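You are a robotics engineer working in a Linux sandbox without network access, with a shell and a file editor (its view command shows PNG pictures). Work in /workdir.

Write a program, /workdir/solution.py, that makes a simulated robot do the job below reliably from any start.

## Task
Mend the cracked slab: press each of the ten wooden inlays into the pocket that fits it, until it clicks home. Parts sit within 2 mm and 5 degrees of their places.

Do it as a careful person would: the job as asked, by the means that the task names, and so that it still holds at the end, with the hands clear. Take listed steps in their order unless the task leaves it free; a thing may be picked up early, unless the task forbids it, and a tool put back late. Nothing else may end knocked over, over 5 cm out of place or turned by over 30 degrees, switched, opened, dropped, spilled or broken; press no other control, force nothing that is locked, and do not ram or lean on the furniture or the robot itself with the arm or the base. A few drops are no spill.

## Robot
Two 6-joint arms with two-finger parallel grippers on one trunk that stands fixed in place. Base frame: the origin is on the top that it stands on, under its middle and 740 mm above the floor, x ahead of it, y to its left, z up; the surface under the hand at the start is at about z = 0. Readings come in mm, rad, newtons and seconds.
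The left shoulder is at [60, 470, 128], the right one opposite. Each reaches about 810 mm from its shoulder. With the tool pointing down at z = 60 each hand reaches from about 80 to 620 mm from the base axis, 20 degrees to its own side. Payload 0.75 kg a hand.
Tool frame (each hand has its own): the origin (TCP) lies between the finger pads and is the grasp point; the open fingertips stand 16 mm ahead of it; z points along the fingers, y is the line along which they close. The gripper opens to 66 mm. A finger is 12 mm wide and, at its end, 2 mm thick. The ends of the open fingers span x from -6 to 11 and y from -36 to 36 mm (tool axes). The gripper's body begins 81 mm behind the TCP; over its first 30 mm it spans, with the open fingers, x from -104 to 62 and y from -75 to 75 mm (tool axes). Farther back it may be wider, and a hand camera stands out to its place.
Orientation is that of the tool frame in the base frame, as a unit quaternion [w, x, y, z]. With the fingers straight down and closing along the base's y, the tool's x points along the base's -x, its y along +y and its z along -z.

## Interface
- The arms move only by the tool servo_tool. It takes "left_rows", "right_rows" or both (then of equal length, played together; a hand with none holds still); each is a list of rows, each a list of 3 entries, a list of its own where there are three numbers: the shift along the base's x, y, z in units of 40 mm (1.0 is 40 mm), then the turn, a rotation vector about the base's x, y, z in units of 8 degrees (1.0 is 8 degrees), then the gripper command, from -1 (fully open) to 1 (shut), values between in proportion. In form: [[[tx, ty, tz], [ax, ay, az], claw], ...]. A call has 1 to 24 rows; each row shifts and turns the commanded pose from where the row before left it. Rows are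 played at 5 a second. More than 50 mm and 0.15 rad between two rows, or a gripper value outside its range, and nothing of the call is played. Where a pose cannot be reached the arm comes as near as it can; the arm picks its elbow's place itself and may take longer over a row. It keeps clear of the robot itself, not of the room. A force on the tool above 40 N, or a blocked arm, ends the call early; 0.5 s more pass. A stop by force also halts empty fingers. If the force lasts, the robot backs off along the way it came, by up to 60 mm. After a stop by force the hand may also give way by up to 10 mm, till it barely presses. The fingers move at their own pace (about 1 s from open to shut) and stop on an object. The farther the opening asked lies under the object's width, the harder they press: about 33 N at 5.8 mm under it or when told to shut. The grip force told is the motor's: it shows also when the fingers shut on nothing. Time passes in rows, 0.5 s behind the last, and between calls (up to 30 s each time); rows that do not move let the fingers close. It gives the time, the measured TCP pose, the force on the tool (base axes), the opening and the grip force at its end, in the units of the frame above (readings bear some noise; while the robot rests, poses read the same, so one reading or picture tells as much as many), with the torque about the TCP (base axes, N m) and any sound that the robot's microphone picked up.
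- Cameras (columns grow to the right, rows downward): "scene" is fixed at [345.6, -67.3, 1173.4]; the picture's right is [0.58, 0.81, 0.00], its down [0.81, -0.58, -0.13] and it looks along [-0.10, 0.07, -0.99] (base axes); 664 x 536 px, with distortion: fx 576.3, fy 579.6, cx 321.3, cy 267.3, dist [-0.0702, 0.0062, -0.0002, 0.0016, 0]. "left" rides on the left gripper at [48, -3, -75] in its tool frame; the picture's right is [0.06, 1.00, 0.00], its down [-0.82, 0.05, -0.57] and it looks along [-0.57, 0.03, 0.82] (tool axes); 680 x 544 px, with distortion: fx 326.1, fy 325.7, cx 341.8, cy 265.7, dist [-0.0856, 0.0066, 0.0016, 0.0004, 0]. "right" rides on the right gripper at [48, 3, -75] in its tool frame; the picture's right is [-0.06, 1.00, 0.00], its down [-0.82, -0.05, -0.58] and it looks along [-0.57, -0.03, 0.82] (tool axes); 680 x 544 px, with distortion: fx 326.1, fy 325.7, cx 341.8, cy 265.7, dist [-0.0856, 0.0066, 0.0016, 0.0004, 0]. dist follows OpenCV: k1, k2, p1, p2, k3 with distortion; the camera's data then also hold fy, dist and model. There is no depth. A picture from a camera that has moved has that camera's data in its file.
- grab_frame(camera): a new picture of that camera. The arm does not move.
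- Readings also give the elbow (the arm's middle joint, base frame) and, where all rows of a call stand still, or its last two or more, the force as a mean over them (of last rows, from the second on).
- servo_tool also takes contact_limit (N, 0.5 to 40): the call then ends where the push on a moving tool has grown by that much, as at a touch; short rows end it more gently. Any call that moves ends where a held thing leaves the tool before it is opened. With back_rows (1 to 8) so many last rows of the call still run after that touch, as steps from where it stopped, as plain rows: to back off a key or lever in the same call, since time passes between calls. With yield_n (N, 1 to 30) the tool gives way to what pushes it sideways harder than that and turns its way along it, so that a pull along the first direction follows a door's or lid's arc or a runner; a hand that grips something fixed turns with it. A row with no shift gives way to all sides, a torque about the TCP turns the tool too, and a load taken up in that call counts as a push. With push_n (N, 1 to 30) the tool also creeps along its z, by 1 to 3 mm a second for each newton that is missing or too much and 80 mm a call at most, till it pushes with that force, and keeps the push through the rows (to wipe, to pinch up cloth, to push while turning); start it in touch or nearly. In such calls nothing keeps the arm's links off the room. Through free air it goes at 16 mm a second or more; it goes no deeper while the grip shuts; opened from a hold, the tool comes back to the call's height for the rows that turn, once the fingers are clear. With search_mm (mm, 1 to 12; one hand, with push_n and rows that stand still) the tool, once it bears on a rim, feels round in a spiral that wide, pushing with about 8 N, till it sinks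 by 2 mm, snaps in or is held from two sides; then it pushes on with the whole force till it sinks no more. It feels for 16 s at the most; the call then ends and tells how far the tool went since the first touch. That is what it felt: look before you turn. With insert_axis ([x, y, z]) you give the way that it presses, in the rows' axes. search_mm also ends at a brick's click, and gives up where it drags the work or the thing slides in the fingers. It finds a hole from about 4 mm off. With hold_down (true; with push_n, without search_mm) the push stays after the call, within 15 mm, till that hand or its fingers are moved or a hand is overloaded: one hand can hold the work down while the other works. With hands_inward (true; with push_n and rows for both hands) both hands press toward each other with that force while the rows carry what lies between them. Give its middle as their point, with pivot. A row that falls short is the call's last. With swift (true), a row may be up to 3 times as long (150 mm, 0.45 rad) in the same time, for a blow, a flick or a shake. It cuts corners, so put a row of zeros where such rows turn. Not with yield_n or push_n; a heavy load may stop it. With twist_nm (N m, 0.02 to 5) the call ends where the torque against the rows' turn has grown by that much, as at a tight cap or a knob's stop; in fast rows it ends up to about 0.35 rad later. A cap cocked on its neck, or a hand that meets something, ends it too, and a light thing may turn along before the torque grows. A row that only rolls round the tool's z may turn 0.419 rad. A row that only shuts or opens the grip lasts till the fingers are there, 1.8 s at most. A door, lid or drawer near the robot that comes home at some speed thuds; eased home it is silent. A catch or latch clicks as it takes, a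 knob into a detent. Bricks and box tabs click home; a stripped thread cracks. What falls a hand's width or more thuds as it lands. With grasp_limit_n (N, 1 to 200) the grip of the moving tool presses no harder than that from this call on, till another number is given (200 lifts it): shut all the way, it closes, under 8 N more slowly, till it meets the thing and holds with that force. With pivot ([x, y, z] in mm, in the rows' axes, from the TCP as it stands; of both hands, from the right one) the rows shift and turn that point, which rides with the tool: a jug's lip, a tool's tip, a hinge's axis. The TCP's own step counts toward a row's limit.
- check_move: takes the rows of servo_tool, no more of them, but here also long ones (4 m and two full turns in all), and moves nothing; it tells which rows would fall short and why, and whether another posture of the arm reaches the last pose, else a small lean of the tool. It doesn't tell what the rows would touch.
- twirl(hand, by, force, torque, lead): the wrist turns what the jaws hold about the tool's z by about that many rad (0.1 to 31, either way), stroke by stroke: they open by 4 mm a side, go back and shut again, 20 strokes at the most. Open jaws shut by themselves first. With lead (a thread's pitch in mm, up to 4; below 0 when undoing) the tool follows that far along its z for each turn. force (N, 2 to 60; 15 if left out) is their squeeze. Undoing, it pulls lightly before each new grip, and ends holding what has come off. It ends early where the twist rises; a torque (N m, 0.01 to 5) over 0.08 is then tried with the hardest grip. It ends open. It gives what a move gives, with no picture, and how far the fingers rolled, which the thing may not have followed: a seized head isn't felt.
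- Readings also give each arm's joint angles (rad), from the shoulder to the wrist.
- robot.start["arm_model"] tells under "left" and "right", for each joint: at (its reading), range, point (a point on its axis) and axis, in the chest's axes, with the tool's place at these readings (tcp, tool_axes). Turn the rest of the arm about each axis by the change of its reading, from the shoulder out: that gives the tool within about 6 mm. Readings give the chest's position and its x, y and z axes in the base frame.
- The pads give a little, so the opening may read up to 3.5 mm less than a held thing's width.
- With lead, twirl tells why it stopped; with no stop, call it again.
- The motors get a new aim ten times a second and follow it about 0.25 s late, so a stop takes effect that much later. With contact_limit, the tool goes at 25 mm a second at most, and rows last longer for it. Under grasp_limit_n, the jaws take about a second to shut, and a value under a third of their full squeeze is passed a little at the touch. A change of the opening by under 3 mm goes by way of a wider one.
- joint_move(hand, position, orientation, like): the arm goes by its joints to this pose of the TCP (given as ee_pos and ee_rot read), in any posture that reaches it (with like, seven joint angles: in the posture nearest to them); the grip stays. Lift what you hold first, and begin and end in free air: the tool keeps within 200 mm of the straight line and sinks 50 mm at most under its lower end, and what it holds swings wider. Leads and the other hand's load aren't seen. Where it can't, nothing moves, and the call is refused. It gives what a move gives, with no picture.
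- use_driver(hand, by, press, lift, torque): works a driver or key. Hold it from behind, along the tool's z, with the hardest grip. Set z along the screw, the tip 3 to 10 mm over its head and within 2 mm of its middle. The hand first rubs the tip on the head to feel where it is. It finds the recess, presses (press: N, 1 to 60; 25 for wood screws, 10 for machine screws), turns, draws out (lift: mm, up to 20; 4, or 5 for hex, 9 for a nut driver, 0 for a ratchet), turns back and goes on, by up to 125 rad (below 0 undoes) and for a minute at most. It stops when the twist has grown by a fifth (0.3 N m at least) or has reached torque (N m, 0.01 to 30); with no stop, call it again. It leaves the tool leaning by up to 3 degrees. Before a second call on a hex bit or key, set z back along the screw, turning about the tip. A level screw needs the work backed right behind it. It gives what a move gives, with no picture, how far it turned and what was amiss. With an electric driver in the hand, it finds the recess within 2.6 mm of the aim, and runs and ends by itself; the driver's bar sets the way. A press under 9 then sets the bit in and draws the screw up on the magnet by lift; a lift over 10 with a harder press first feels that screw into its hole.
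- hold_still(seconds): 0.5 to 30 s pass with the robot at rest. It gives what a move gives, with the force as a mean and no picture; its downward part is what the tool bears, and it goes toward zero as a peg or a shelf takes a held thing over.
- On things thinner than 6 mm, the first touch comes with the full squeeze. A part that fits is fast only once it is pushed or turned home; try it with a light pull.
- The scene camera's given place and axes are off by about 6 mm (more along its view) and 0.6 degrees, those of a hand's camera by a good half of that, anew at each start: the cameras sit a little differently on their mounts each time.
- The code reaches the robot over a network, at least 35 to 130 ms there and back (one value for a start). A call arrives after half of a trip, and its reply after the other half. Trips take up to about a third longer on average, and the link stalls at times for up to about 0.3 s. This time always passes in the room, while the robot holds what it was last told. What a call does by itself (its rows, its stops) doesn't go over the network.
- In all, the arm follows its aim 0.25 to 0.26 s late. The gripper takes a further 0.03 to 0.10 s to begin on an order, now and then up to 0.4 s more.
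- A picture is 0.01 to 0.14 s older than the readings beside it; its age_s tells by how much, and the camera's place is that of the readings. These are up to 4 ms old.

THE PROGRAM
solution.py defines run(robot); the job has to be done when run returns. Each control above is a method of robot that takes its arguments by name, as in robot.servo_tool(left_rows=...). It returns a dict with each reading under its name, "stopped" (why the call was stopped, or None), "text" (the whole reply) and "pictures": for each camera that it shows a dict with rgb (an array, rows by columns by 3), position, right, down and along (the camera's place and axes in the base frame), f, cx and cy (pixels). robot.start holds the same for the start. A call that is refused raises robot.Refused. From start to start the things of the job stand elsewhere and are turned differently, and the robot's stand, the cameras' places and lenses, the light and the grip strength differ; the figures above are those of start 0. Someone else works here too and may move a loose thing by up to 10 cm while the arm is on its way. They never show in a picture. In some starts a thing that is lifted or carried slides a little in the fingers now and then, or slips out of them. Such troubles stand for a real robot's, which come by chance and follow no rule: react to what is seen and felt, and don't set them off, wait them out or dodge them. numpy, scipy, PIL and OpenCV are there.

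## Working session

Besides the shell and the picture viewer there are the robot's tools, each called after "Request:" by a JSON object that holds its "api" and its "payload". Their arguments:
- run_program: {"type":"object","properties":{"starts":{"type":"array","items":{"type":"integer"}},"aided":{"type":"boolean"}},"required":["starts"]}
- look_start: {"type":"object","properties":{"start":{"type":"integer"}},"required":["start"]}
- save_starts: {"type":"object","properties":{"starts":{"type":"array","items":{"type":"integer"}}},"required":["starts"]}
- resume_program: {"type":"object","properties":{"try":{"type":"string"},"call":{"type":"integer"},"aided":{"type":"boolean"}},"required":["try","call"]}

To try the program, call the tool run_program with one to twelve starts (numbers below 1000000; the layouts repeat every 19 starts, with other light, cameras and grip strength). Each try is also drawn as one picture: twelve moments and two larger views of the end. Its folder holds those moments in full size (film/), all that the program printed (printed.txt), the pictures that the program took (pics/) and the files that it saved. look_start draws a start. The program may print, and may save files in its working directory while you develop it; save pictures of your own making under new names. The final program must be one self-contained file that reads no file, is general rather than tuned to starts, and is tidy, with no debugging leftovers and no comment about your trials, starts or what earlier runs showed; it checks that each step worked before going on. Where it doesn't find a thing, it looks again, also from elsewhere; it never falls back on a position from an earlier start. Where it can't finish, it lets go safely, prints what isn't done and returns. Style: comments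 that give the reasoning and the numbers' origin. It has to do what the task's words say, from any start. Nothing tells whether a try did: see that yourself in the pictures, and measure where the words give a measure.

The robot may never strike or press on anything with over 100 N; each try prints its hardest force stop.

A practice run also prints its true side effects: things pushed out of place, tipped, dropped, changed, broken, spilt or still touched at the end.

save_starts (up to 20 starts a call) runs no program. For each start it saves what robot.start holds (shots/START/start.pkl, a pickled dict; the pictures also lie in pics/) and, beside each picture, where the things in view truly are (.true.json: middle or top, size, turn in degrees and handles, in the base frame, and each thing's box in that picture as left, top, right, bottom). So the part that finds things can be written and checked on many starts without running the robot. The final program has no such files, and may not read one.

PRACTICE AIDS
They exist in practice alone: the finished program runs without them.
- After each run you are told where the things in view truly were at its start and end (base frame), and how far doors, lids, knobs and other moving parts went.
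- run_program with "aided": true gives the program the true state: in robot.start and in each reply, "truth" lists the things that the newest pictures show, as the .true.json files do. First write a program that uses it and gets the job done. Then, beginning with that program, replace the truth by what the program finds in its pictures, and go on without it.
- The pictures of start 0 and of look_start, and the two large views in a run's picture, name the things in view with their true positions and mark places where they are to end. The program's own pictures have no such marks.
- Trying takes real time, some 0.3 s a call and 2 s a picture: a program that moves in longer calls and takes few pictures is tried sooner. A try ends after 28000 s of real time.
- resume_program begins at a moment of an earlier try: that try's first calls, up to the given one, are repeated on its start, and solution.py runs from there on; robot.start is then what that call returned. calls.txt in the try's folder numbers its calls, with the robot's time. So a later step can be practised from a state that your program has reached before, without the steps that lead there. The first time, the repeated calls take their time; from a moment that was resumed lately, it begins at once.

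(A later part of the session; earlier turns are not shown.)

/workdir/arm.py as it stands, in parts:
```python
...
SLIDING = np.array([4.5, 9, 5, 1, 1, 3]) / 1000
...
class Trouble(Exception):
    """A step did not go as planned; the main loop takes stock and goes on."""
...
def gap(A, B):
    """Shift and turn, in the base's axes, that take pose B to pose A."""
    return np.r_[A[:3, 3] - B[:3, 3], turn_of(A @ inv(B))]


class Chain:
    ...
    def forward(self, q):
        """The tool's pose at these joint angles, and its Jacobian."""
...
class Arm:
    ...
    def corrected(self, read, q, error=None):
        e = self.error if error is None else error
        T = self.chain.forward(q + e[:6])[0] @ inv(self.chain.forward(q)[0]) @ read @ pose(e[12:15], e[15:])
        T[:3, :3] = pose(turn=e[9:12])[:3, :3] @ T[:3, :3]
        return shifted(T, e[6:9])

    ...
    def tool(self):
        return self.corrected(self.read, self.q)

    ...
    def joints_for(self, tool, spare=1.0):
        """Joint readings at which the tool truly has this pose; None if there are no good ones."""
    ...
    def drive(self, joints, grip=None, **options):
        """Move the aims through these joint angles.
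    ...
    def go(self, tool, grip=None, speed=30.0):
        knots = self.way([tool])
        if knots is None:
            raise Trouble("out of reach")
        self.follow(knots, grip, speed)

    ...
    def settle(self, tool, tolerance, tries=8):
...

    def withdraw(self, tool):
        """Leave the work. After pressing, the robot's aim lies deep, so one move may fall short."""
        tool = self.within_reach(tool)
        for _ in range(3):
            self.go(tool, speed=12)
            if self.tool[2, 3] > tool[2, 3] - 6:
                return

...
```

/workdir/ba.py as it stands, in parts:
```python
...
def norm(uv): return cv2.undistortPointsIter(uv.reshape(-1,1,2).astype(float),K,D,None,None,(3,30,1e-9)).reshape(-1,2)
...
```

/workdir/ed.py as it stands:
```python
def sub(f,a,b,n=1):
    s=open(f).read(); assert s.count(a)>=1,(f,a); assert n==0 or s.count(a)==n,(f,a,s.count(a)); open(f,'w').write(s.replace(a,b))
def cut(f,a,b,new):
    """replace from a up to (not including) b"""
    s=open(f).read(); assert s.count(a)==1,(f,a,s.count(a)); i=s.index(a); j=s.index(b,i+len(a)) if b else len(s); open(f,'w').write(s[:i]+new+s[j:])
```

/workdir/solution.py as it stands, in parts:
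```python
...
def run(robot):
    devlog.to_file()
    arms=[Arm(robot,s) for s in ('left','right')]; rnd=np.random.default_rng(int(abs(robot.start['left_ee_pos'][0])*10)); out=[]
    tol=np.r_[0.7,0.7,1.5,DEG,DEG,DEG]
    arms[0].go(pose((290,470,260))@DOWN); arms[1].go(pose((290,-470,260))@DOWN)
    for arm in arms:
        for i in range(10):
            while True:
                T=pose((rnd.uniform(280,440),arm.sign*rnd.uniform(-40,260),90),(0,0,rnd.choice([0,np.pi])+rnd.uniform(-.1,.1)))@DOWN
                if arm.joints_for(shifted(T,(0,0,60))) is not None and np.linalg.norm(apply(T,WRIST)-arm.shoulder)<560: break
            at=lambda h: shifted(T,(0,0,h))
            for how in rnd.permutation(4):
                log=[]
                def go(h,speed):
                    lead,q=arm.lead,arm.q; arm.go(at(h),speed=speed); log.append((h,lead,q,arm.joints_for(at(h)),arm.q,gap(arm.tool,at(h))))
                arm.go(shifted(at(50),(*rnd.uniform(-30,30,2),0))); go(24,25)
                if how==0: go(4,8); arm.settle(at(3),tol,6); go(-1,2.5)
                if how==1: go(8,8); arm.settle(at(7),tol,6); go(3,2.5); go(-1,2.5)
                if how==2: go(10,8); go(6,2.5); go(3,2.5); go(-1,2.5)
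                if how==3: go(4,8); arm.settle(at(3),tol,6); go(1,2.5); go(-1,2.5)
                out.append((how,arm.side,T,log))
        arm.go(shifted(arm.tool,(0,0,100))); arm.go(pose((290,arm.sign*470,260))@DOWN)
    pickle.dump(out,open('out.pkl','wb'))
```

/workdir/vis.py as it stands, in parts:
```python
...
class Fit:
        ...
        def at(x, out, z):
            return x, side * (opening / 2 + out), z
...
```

Request:
{"api": "run_program", "payload": {"starts": [0,1], "aided": true}}

```text
start 0: the program ran to its end; ended at 759 s after 581 calls; force stops 0; side effects: none; picture: runs/026_start0/film.png
truly, at the start (base frame, mm): butterfly inlay middle [300.0, -306.0, 11.0], turned 79.0 degrees; butterfly inlay middle [375.0, 494.0, 11.0], turned -77.0 degrees; butterfly inlay middle [368.0, 394.0, 11.0], turned 138.0 degrees; butterfly inlay middle [163.0, 23.0, 11.0], turned 138.0 degrees; butterfly inlay middle [550.0, 137.0, 11.0], turned 86.0 degrees; butterfly inlay middle [240.0, -493.0, 11.0], turned -126.0 degrees; butterfly inlay middle [432.0, 291.0, 11.0], turned 178.0 degrees; round inlay middle [159.0, 89.0, 11.0], turned 60.0 degrees; round inlay middle [119.0, -188.0, 11.0], turned 9.0 degrees; round inlay middle [523.0, -78.0, 11.0], turned -71.0 degrees; cracked slab middle [318.0, 0.0, 15.0], turned -90.0 degrees
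truly, at the end (base frame, mm): butterfly inlay middle [300.0, -306.0, 11.0], turned 79.0 degrees; butterfly inlay middle [375.0, 494.0, 11.0], turned -77.0 degrees; butterfly inlay middle [368.0, 394.0, 11.0], turned 138.0 degrees; butterfly inlay middle [163.0, 23.0, 11.0], turned 138.0 degrees; butterfly inlay middle [550.0, 137.0, 11.0], turned 86.0 degrees; butterfly inlay middle [240.0, -493.0, 11.0], turned -126.0 degrees; butterfly inlay middle [432.0, 291.0, 11.0], turned 178.0 degrees; round inlay middle [159.0, 89.0, 11.0], turned 60.0 degrees; round inlay middle [119.0, -188.0, 11.0], turned 9.0 degrees; round inlay middle [523.0, -78.0, 11.0], turned -71.0 degrees

start 1: the program ran to its end; ended at 699 s after 550 calls; force stops 0; side effects: none; picture: runs/026_start1/film.png
truly, at the start (base frame, mm): butterfly inlay middle [289.0, -440.0, 11.0], turned -41.0 degrees; butterfly inlay middle [234.0, 536.0, 11.0], turned 19.0 degrees; butterfly inlay middle [492.0, 93.0, 11.0], turned 101.0 degrees; butterfly inlay middle [127.0, -64.0, 11.0], turned 110.0 degrees; butterfly inlay middle [409.0, 353.0, 11.0], turned 133.0 degrees; butterfly inlay middle [384.0, -365.0, 11.0], turned -109.0 degrees; butterfly inlay middle [180.0, 295.0, 11.0], turned -164.0 degrees; round inlay middle [114.0, 116.0, 11.0], turned -10.0 degrees; round inlay middle [450.0, -259.0, 11.0], turned -126.0 degrees; round inlay middle [496.0, -45.0, 11.0], turned 82.0 degrees; cracked slab middle [318.0, 50.0, 15.0], turned -90.0 degrees
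truly, at the end (base frame, mm): butterfly inlay middle [289.0, -440.0, 11.0], turned -41.0 degrees; butterfly inlay middle [234.0, 536.0, 11.0], turned 19.0 degrees; butterfly inlay middle [492.0, 93.0, 11.0], turned 101.0 degrees; butterfly inlay middle [127.0, -64.0, 11.0], turned 110.0 degrees; butterfly inlay middle [409.0, 353.0, 11.0], turned 133.0 degrees; butterfly inlay middle [384.0, -365.0, 11.0], turned -109.0 degrees; butterfly inlay middle [180.0, 295.0, 11.0], turned -164.0 degrees; round inlay middle [114.0, 116.0, 11.0], turned -10.0 degrees; round inlay middle [450.0, -259.0, 11.0], turned -126.0 degrees; round inlay middle [496.0, -45.0, 11.0], turned 82.0 degrees
```

```bash
cd /workdir; cat > /tmp/t3.py <<'EOF'
import pickle,glob,sys,numpy as np
np.set_printoptions(precision=1,suppress=True,linewidth=200)
O=[o for f in glob.glob('runs/%s*/out.pkl'%sys.argv[1]) for o in pickle.load(open(f,'rb'))]
for how in sorted({o[0] for o in O}):
    R=[o for o in O if o[0]==how]
    for k in range(min(len(o[3]) for o in R)):
        k=k-min(len(o[3]) for o in R)
        g=np.array([o[3][k][5] for o in R]); d=np.linalg.norm(g[:,:2],axis=1); e=np.array([o[3][k][4]-o[3][k][3] for o in R])*1000
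        print(how,R[0][3][k][0],'xy median %.2f p90 %.2f max %.2f'%(np.median(d),np.percentile(d,90),d.max()),'z %.1f+-%.1f'%(g[:,2].mean(),g[:,2].std()),'joint rms',np.sqrt((e**2).mean(0)))
if len(sys.argv)>2:
  for o in [o for o in O if o[0]==int(sys.argv[2])][:8]:
    print()
    for h,lead,q,goal,end,g in o[3][1:]: print(h,'lead',lead*1000,'want',(goal-q)*1000,'got',(end-q)*1000,g[:3])
EOF
python /tmp/t3.py 026 2
```

```text
0 24 xy median 1.74 p90 3.47 max 4.01 z 1.1+-2.7 joint rms [3.2 6.9 8.6 3.3 6.2 4.8]
0 4 xy median 1.19 p90 1.97 max 3.74 z 1.4+-2.1 joint rms [2.2 6.1 6.3 2.9 5.7 3.4]
0 -1 xy median 0.82 p90 1.89 max 2.27 z 0.8+-1.2 joint rms [1.9 3.5 3.9 3.2 4.6 3.9]
1 24 xy median 2.25 p90 3.57 max 6.11 z 0.9+-2.4 joint rms [4.7 7.7 9.1 3.2 6.5 5.9]
1 8 xy median 1.41 p90 2.43 max 3.58 z 1.0+-1.6 joint rms [2.8 5.3 6.1 2.9 5.1 3.4]
1 3 xy median 1.13 p90 1.95 max 2.86 z 1.1+-1.3 joint rms [2.3 4.  4.9 3.1 4.5 3.9]
1 -1 xy median 1.01 p90 1.89 max 2.20 z 0.7+-1.1 joint rms [2.  4.4 5.  3.  4.5 3.6]
2 24 xy median 1.78 p90 3.46 max 4.99 z 1.2+-2.3 joint rms [3.8 6.2 7.1 3.6 5.3 5.6]
2 10 xy median 1.01 p90 1.97 max 2.46 z 1.4+-1.7 joint rms [1.9 5.6 6.7 2.8 6.2 3.4]
2 6 xy median 1.14 p90 1.99 max 2.57 z 0.9+-1.5 joint rms [2.2 4.8 4.4 2.8 5.2 3.8]
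2 3 xy median 0.94 p90 2.01 max 2.52 z 1.3+-1.3 joint rms [2.1 3.9 4.3 2.9 4.6 3.7]
2 -1 xy median 1.17 p90 2.35 max 3.63 z 1.1+-1.3 joint rms [1.8 4.2 5.4 2.2 4.7 3.6]
3 24 xy median 2.27 p90 3.36 max 6.73 z 0.6+-2.4 joint rms [4.1 6.  8.1 3.1 6.6 5.2]
3 4 xy median 1.40 p90 2.78 max 4.53 z 1.3+-1.5 joint rms [2.6 7.4 9.7 3.2 7.9 3.8]
3 1 xy median 0.91 p90 1.59 max 2.12 z 0.6+-1.1 joint rms [2.4 3.3 4.3 3.1 4.2 4.2]
3 -1 xy median 0.87 p90 1.72 max 2.22 z 0.6+-0.9 joint rms [2.  3.1 4.3 3.  4.9 4. ]

10 lead [-4.5 13.   5.  -1.9 -1.  -3. ] want [  6.   22.2  25.   -2.6 -41.4   4.6] got [  5.2  13.8  32.3   0.  -46.1   3.1] [-0.8  0.7  1.4]
6 lead [ 5.2 13.   5.  -4.5 -1.   4.5] want [ 0.7 13.1  0.1 -2.6 -7.4  1.5] got [ 3.1  8.9 -0.2 -1.2 -4.4 -0.5] [-1.2 -0.5  1.8]
3 lead [ 2.8 13.   5.3 -5.9 -4.   6.4] want [ -2.4   7.8   5.8  -1.4 -12.    1.9] got [  0.    0.9  11.2  -1.9 -16.3   4.7] [-1.1 -0.1  1.3]
-1 lead [-7.  13.  -0.5 -5.5  3.2  3.6] want [-2.5 11.8  1.7  0.4 -7.8 -2.8] got [-1.   7.2  0.9  0.  -8.1 -1. ] [-0.1 -0.7  2.1]

10 lead [ 4.5  9.  -1.9 -2.5 -1.   3. ] want [ -5.5  22.5  20.8  -1.5 -37.1  -2.4] got [ -8.3  25.9  22.   -1.2 -34.6   0. ] [ 0.4  1.4 -1.8]
6 lead [-1.7  5.6  3.7 -2.8 -1.  -5.4] want [  2.8   1.    6.2  -0.3 -14.5  -2.4] got [ -0.    7.7   2.   -1.4 -15.1  -3.5] [ 1.8 -0.3 -1.6]
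3 lead [ 7.  -1.   9.3 -1.6 -0.3 -1.9] want [ 2.8 -3.2  9.7  1.1 -8.3  1.1] got [ 0.  -1.2  5.  -0.  -3.8 -2. ] [1.4 0.3 0.5]
-1 lead [  7.  -11.    9.7   2.1  -5.5   6.1] want [  2.8   2.8  11.9   1.1 -16.4   3.1] got [ -0.6  13.5   6.7   4.3 -15.4  -0.2] [ 1.2 -0.4 -3.1]

10 lead [ 4.5 11.9  5.  -5.6 -1.   3. ] want [  4.9  20.6  19.9  -4.6 -39.1   5.7] got [  7.1  21.4  14.9   0.1 -36.3   6.9] [-0.4 -1.9  1.1]
6 lead [ 2.3  8.2 10.  -5.6 -1.   1.8] want [ -2.2   4.7  12.5  -4.6 -15.7  -1.2] got [  1.6   6.6   7.    0.  -13.6   1.5] [-0.6 -2.5  0.8]
3 lead [-1.5  7.1 10.  -5.7 -3.1 -1. ] want [ -3.8   2.3  11.   -4.7 -11.8  -2.8] got [ 0.3  1.   8.2  0.  -9.2  0.3] [-1.3 -2.   1.2]
-1 lead [-7.  10.2  7.8 -5.7 -3.6 -6. ] want [ -4.1   6.9  10.   -4.7 -15.5  -3. ] got [ -0.4   5.8   7.4   0.  -13.2  -0.5] [-1.2 -1.9  1.1]

10 lead [-4.5 13.   5.   3.  -1.  -3. ] want [ -2.2  19.4  35.6   2.  -49.   -2.7] got [ -0.9  14.2  42.7  -1.3 -58.5  -0.4] [-0.   0.1  0.2]
6 lead [-5.8 13.   5.   6.  -1.  -5.3] want [-1.3  9.6  0.5  3.3 -2.4 -2.3] got [-2.2 12.1 -1.   1.1 10.6 -2.5] [-1.4  1.9 -0.6]
3 lead [-4.9  6.6  6.5  3.3 -6.  -2.8] want [  0.9   1.    7.    2.3 -21.9   0.2] got [ -1.   -0.8   2.3  -2.  -17.5  -2.3] [1.4 1.  2.1]
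-1 lead [-3.   8.4  9.7  5.2 -5.5 -0.2] want [  1.9   6.5  11.9   4.2 -16.3   2.6] got [ -1.    5.7   4.2   2.6 -16.7  -1.9] [ 2.9 -0.1  2.5]

10 lead [-4.5 13.   5.  -4.4 -1.  -3. ] want [  0.9  22.4  24.6  -3.4 -37.6  -3.2] got [ -1.2  21.9  17.9   0.8 -28.2  -1.6] [0.2 0.  2.1]
6 lead [-2.4  9.5 10.  -5.1 -1.  -4.6] want [  2.1   4.9  14.2  -4.1 -21.3  -1.6] got [ -0.3   0.5  19.8   0.5 -30.3  -2.6] [0.3 0.  0.3]
3 lead [ 0.1 13.  -0.6 -5.7 -1.  -3.6] want [ 2.5  7.9 -0.1 -4.7  0.1  1. ] got [ 1.8  5.4 -1.  -1.1  1.2  0.2] [-0.1 -0.4  1.3]
-1 lead [ 5.2 11.5  0.2 -4.5 -2.1 -2.7] want [  0.7   7.2   8.   -3.5 -13.    0.8] got [  1.4  -0.1  17.6   0.  -17.5   1.3] [-2.   0.2  0.4]

10 lead [ -4.5 -13.    5.   -2.7  -1.   -8. ] want [ -0.   -0.9  36.3  -1.6 -39.5  -5.1] got [ -0.6  -1.4  30.3  -0.3 -34.5   1.4] [ 0.4 -0.5  2. ]
6 lead [ -3.9 -12.5   5.   -4.1  -1.   -8. ] want [  0.6   3.9  14.2  -1.4 -16.6  -6.5] got [  0.    0.8  26.2  -2.9 -26.8  -1.3] [-0.3  1.2 -2. ]
3 lead [-3.4 12.1 -7.  -2.6 -1.  -8. ] want [ 0.6  5.7 -6.   1.5  1.6 -5.2] got [-0.3  2.1 -0.8  0.3  4.3 -0.3] [-0.7  1.8  0.2]
-1 lead [ -2.6  12.6 -10.    2.3  -1.6  -7.9] want [  0.8   7.2   2.5   1.3 -14.   -4.9] got [  0.6  -0.   15.9   3.1 -13.2   1.8] [-2.5  2.6 -0.4]

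10 lead [ 4.5 13.   2.8 -3.8 -1.   3. ] want [ -2.6  18.6  27.1  -2.8 -38.   -0.6] got [ -0.7   9.3  40.7  -0.5 -45.6  -0.7] [-2.2  0.9  0.4]
6 lead [ 2.6 13.   5.  -6.  -1.   3.1] want [-1.9 13.  -5.7 -2.3 -4.   0.1] got [ 0.6 10.8 -7.4 -1.1 -1.7  0.9] [-1.1 -0.9  1.5]
3 lead [ 0.1 11.1 -3.2 -6.  -3.2  2.3] want [ -2.5   5.    7.5  -1.1 -10.8  -0.8] got [ -0.1   0.3   6.1  -5.8 -12.5   3.5] [ 0.3 -0.9  2.6]
-1 lead [-6.9 13.   6.4 -1.3  0.6 -2. ] want [-2.4  8.6  9.   4.6 -9.8 -4.3] got [  0.2   2.4   9.7   1.7 -11.    1.7] [-0.4 -0.6  2.7]

10 lead [-2.9  9.  -5.   0.6  1.   3.1] want [  1.6   3.8  34.   -0.  -37.8   0.2] got [ -0.    2.5  33.3   0.7 -40.2  -0. ] [ 1.  -0.1  0.9]
6 lead [-1.3 10.3  5.  -0.1 -1.   3.3] want [ 1.6  3.  11.1 -0.7 -9.7  0.2] got [ 0.5  3.   9.  -1.9 -6.   2.7] [0.5 0.7 0.6]
3 lead [-0.3  8.9  7.1  1.1 -4.7  0.9] want [  1.1   1.4   9.7   1.2 -12.6  -2.5] got [ -0.3  -1.2  12.9   0.7 -16.1  -0.4] [0.7 0.5 0.4]
-1 lead [ 1.1 11.5  1.8  1.6  2.5 -5.1] want [ 1.4  4.6  6.5  0.5 -8.4 -2.1] got [ 0.   4.2  5.6  0.  -9.8  0. ] [1.  0.1 0.5]
```

```bash
cd /workdir; python - <<'EOF'
from ed import *
sub('arm.py','''    def withdraw(self, tool):''','''    def swung_up(self, tool, mm):
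        """The pose from which dip() leads to this one."""
        q = self.joints_for(tool, spare=0.2)
        if q is None:
            raise Trouble("out of reach")
        q[1] += mm / self.chain.forward(q)[1][2, 1]
        return self.corrected(self.chain.forward(q)[0], q)

    def dip(self, mm):
        """Go down by the shoulder alone. Several joints would each break loose in their
        own time, and take the tool 1 to 2 mm aside."""
        turn = -mm / self.chain.forward(self.q)[1][2, 1]
        aims = np.tile(self.q + 0.6 * self.lead, (5, 1))
        aims[:, 1] = self.q[1] + np.sign(turn) * SLIDING[1] + turn * np.array([0.25, 0.5, 0.75, 1, 1])
        self.drive(aims)

    def withdraw(self, tool):''')
s=open('solution.py').read()
i=s.index("                if how==0"); j=s.index("                out.append")
s=s[:i]+'''                def dip(mm,h):
                    lead,q=arm.lead,arm.q; arm.dip(mm); up=arm.swung_up(at(0),arm.tool[2,3]-at(0)[2,3]); g=gap(arm.tool,up); g[2]=arm.tool[2,3]-at(h)[2,3]; log.append((h,lead,q,arm.joints_for(up),arm.q,g))
                go(4,8)
                if how==0: arm.settle(arm.swung_up(at(0),3),tol,6); dip(0.001,3); dip(4,-1)
                if how==1: arm.settle(arm.swung_up(at(0),3),tol,6); dip(4,-1)
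                if how==2: arm.settle(arm.swung_up(at(0),3),tol*(.65,.65,1,1,1,1),10); dip(4,-1)
                if how==3: arm.settle(arm.swung_up(at(0),3),tol,6); dip(7,-4)
'''+s[j:]
open('solution.py','w').write(s)
EOF
```

```text
(no output)
```

Request:
{"api": "run_program", "payload": {"starts": [0,1], "aided": true}}

```text
start 0: the program ran to its end; ended at 809 s after 603 calls; force stops 0; side effects: none; picture: runs/027_start0/film.png
truly, at the start (base frame, mm): butterfly inlay middle [300.0, -306.0, 11.0], turned 79.0 degrees; butterfly inlay middle [375.0, 494.0, 11.0], turned -77.0 degrees; butterfly inlay middle [368.0, 394.0, 11.0], turned 138.0 degrees; butterfly inlay middle [163.0, 23.0, 11.0], turned 138.0 degrees; butterfly inlay middle [550.0, 137.0, 11.0], turned 86.0 degrees; butterfly inlay middle [240.0, -493.0, 11.0], turned -126.0 degrees; butterfly inlay middle [432.0, 291.0, 11.0], turned 178.0 degrees; round inlay middle [159.0, 89.0, 11.0], turned 60.0 degrees; round inlay middle [119.0, -188.0, 11.0], turned 9.0 degrees; round inlay middle [523.0, -78.0, 11.0], turned -71.0 degrees; cracked slab middle [318.0, 0.0, 15.0], turned -90.0 degrees
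truly, at the end (base frame, mm): butterfly inlay middle [300.0, -306.0, 11.0], turned 79.0 degrees; butterfly inlay middle [375.0, 494.0, 11.0], turned -77.0 degrees; butterfly inlay middle [368.0, 394.0, 11.0], turned 138.0 degrees; butterfly inlay middle [163.0, 23.0, 11.0], turned 138.0 degrees; butterfly inlay middle [550.0, 137.0, 11.0], turned 86.0 degrees; butterfly inlay middle [240.0, -493.0, 11.0], turned -126.0 degrees; butterfly inlay middle [432.0, 291.0, 11.0], turned 178.0 degrees; round inlay middle [159.0, 89.0, 11.0], turned 60.0 degrees; round inlay middle [119.0, -188.0, 11.0], turned 9.0 degrees; round inlay middle [523.0, -78.0, 11.0], turned -71.0 degrees

start 1: the program ran to its end; ended at 800 s after 626 calls; force stops 0; side effects: none; picture: runs/027_start1/film.png
truly, at the start (base frame, mm): butterfly inlay middle [289.0, -440.0, 11.0], turned -41.0 degrees; butterfly inlay middle [234.0, 536.0, 11.0], turned 19.0 degrees; butterfly inlay middle [492.0, 93.0, 11.0], turned 101.0 degrees; butterfly inlay middle [127.0, -64.0, 11.0], turned 110.0 degrees; butterfly inlay middle [409.0, 353.0, 11.0], turned 133.0 degrees; butterfly inlay middle [384.0, -365.0, 11.0], turned -109.0 degrees; butterfly inlay middle [180.0, 295.0, 11.0], turned -164.0 degrees; round inlay middle [114.0, 116.0, 11.0], turned -10.0 degrees; round inlay middle [450.0, -259.0, 11.0], turned -126.0 degrees; round inlay middle [496.0, -45.0, 11.0], turned 82.0 degrees; cracked slab middle [318.0, 50.0, 15.0], turned -90.0 degrees
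truly, at the end (base frame, mm): butterfly inlay middle [289.0, -440.0, 11.0], turned -41.0 degrees; butterfly inlay middle [234.0, 536.0, 11.0], turned 19.0 degrees; butterfly inlay middle [492.0, 93.0, 11.0], turned 101.0 degrees; butterfly inlay middle [127.0, -64.0, 11.0], turned 110.0 degrees; butterfly inlay middle [409.0, 353.0, 11.0], turned 133.0 degrees; butterfly inlay middle [384.0, -365.0, 11.0], turned -109.0 degrees; butterfly inlay middle [180.0, 295.0, 11.0], turned -164.0 degrees; round inlay middle [114.0, 116.0, 11.0], turned -10.0 degrees; round inlay middle [450.0, -259.0, 11.0], turned -126.0 degrees; round inlay middle [496.0, -45.0, 11.0], turned 82.0 degrees
```

```bash
cd /workdir; python /tmp/t3.py 027 1 | grep -v "^4 lead\|^$"; grep -h settled runs/027*/say.txt | awk '{print $1,$2}' | sed 's/unsettled.*/unsettled/' | sort | uniq -c
```

```text
0 24 xy median 1.90 p90 2.98 max 4.64 z 1.3+-2.4 joint rms [3.5 6.7 8.  3.5 6.3 5.7]
0 4 xy median 1.32 p90 2.43 max 3.99 z 1.3+-1.3 joint rms [2.6 6.4 6.7 3.3 5.7 3.4]
0 3 xy median 0.61 p90 1.08 max 1.37 z -0.4+-1.1 joint rms [2.1 4.1 6.4 5.5 8.3 4.3]
0 -1 xy median 0.85 p90 1.62 max 1.87 z 0.6+-1.6 joint rms [2.1 4.1 6.6 5.8 8.4 4.1]
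1 24 xy median 1.85 p90 4.01 max 5.94 z 1.2+-2.3 joint rms [4.1 7.2 8.6 3.1 5.2 4.9]
1 4 xy median 1.31 p90 2.61 max 3.72 z 1.2+-1.8 joint rms [2.4 5.8 6.6 3.  5.9 3.8]
1 -1 xy median 0.77 p90 1.57 max 2.47 z 1.2+-1.6 joint rms [2.7 4.  6.4 5.3 8.5 5.2]
2 24 xy median 1.95 p90 3.48 max 5.15 z 1.0+-2.1 joint rms [3.9 6.1 7.4 3.  6.7 4.9]
2 4 xy median 1.09 p90 2.15 max 3.59 z 1.4+-1.4 joint rms [3.  6.9 7.8 3.4 6.7 4. ]
2 -1 xy median 0.66 p90 1.39 max 2.30 z 0.9+-1.4 joint rms [3.6 4.6 6.9 8.  8.5 6.5]
3 24 xy median 1.94 p90 3.85 max 6.13 z 1.1+-1.7 joint rms [4.3 5.7 8.8 3.3 6.6 5. ]
3 4 xy median 1.30 p90 2.25 max 3.84 z 1.5+-1.5 joint rms [2.5 6.7 7.5 3.  6.4 4.1]
3 -4 xy median 0.67 p90 1.34 max 1.56 z 0.8+-1.6 joint rms [2.7 3.9 5.9 5.4 8.9 5.8]
-1 lead [ 0.1  0.   0.7  1.4 -3.8  1. ] want [-0.6  8.8  3.5  3.2 -7.3  4. ] got [ 0.4 12.2 -1.4  1.   3.3 -1.9] [-0.5  0.5  0. ]
-1 lead [ 2.2  3.4  2.4 -1.8 -4.9  1.8] want [ 2.4  2.5  2.3 -4.1 -6.5  2.5] got [ 1.1  4.7 -1.   2.5  0.1  0.1] [-0.7 -0.   2.7]
-1 lead [-5.4 -7.6 -3.4 -0.5  0.1  3. ] want [-2.5  9.4 -3.2  1.6  4.9  4. ] got [ 0.4  6.5  0.6 -0.  -1.5  2.4] [-0.4 -0.6  0.6]
-1 lead [ 1.3 11.3  1.1  1.4  0.3  1.8] want [ 3.8  7.2  4.1 -8.6 -5.9  7. ] got [ 0.1  8.6  2.  -1.1  5.   2.4] [-1.2  1.   1.2]
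-1 lead [-2.5 13.   0.7 -6.   6.   1.2] want [ 0.5  0.6  6.2 -5.3 -9.4  5.3] got [ 0.9  3.9  1.3  0.  -5.2  0.9] [-0.2 -1.3  3.5]
-1 lead [ 0.4  2.8  1.1 -1.2  2.5  0.7] want [-1.8  3.1 -1.4  5.   6.  -0.4] got [ 0.2  3.3 -1.6  1.3 -6.  -0.1] [ 1.4 -2.   3.3]
-1 lead [ 0.9  3.5 10.  -2.1 -2.3  2. ] want [ -2.3   3.6  17.1   3.4 -20.7   2.1] got [ 0.8  6.4 12.5  0.  -4.6  2.8] [-1.8  1.3 -1.3]
-1 lead [-0.5  1.4 -6.   1.3  3.3  0.7] want [  2.7  12.9 -11.6  -5.   14.1   3.9] got [-0.5 -0.2 11.7  0.5 -8.7  1.4] [0.2 0.7 0.1]
      3 settled 0
     31 settled 1
     40 settled 2
     32 settled 3
     13 settled 4
     15 settled 5
      4 settled 6
      1 settled 7
      2 settled 8
     19 unsettled
```

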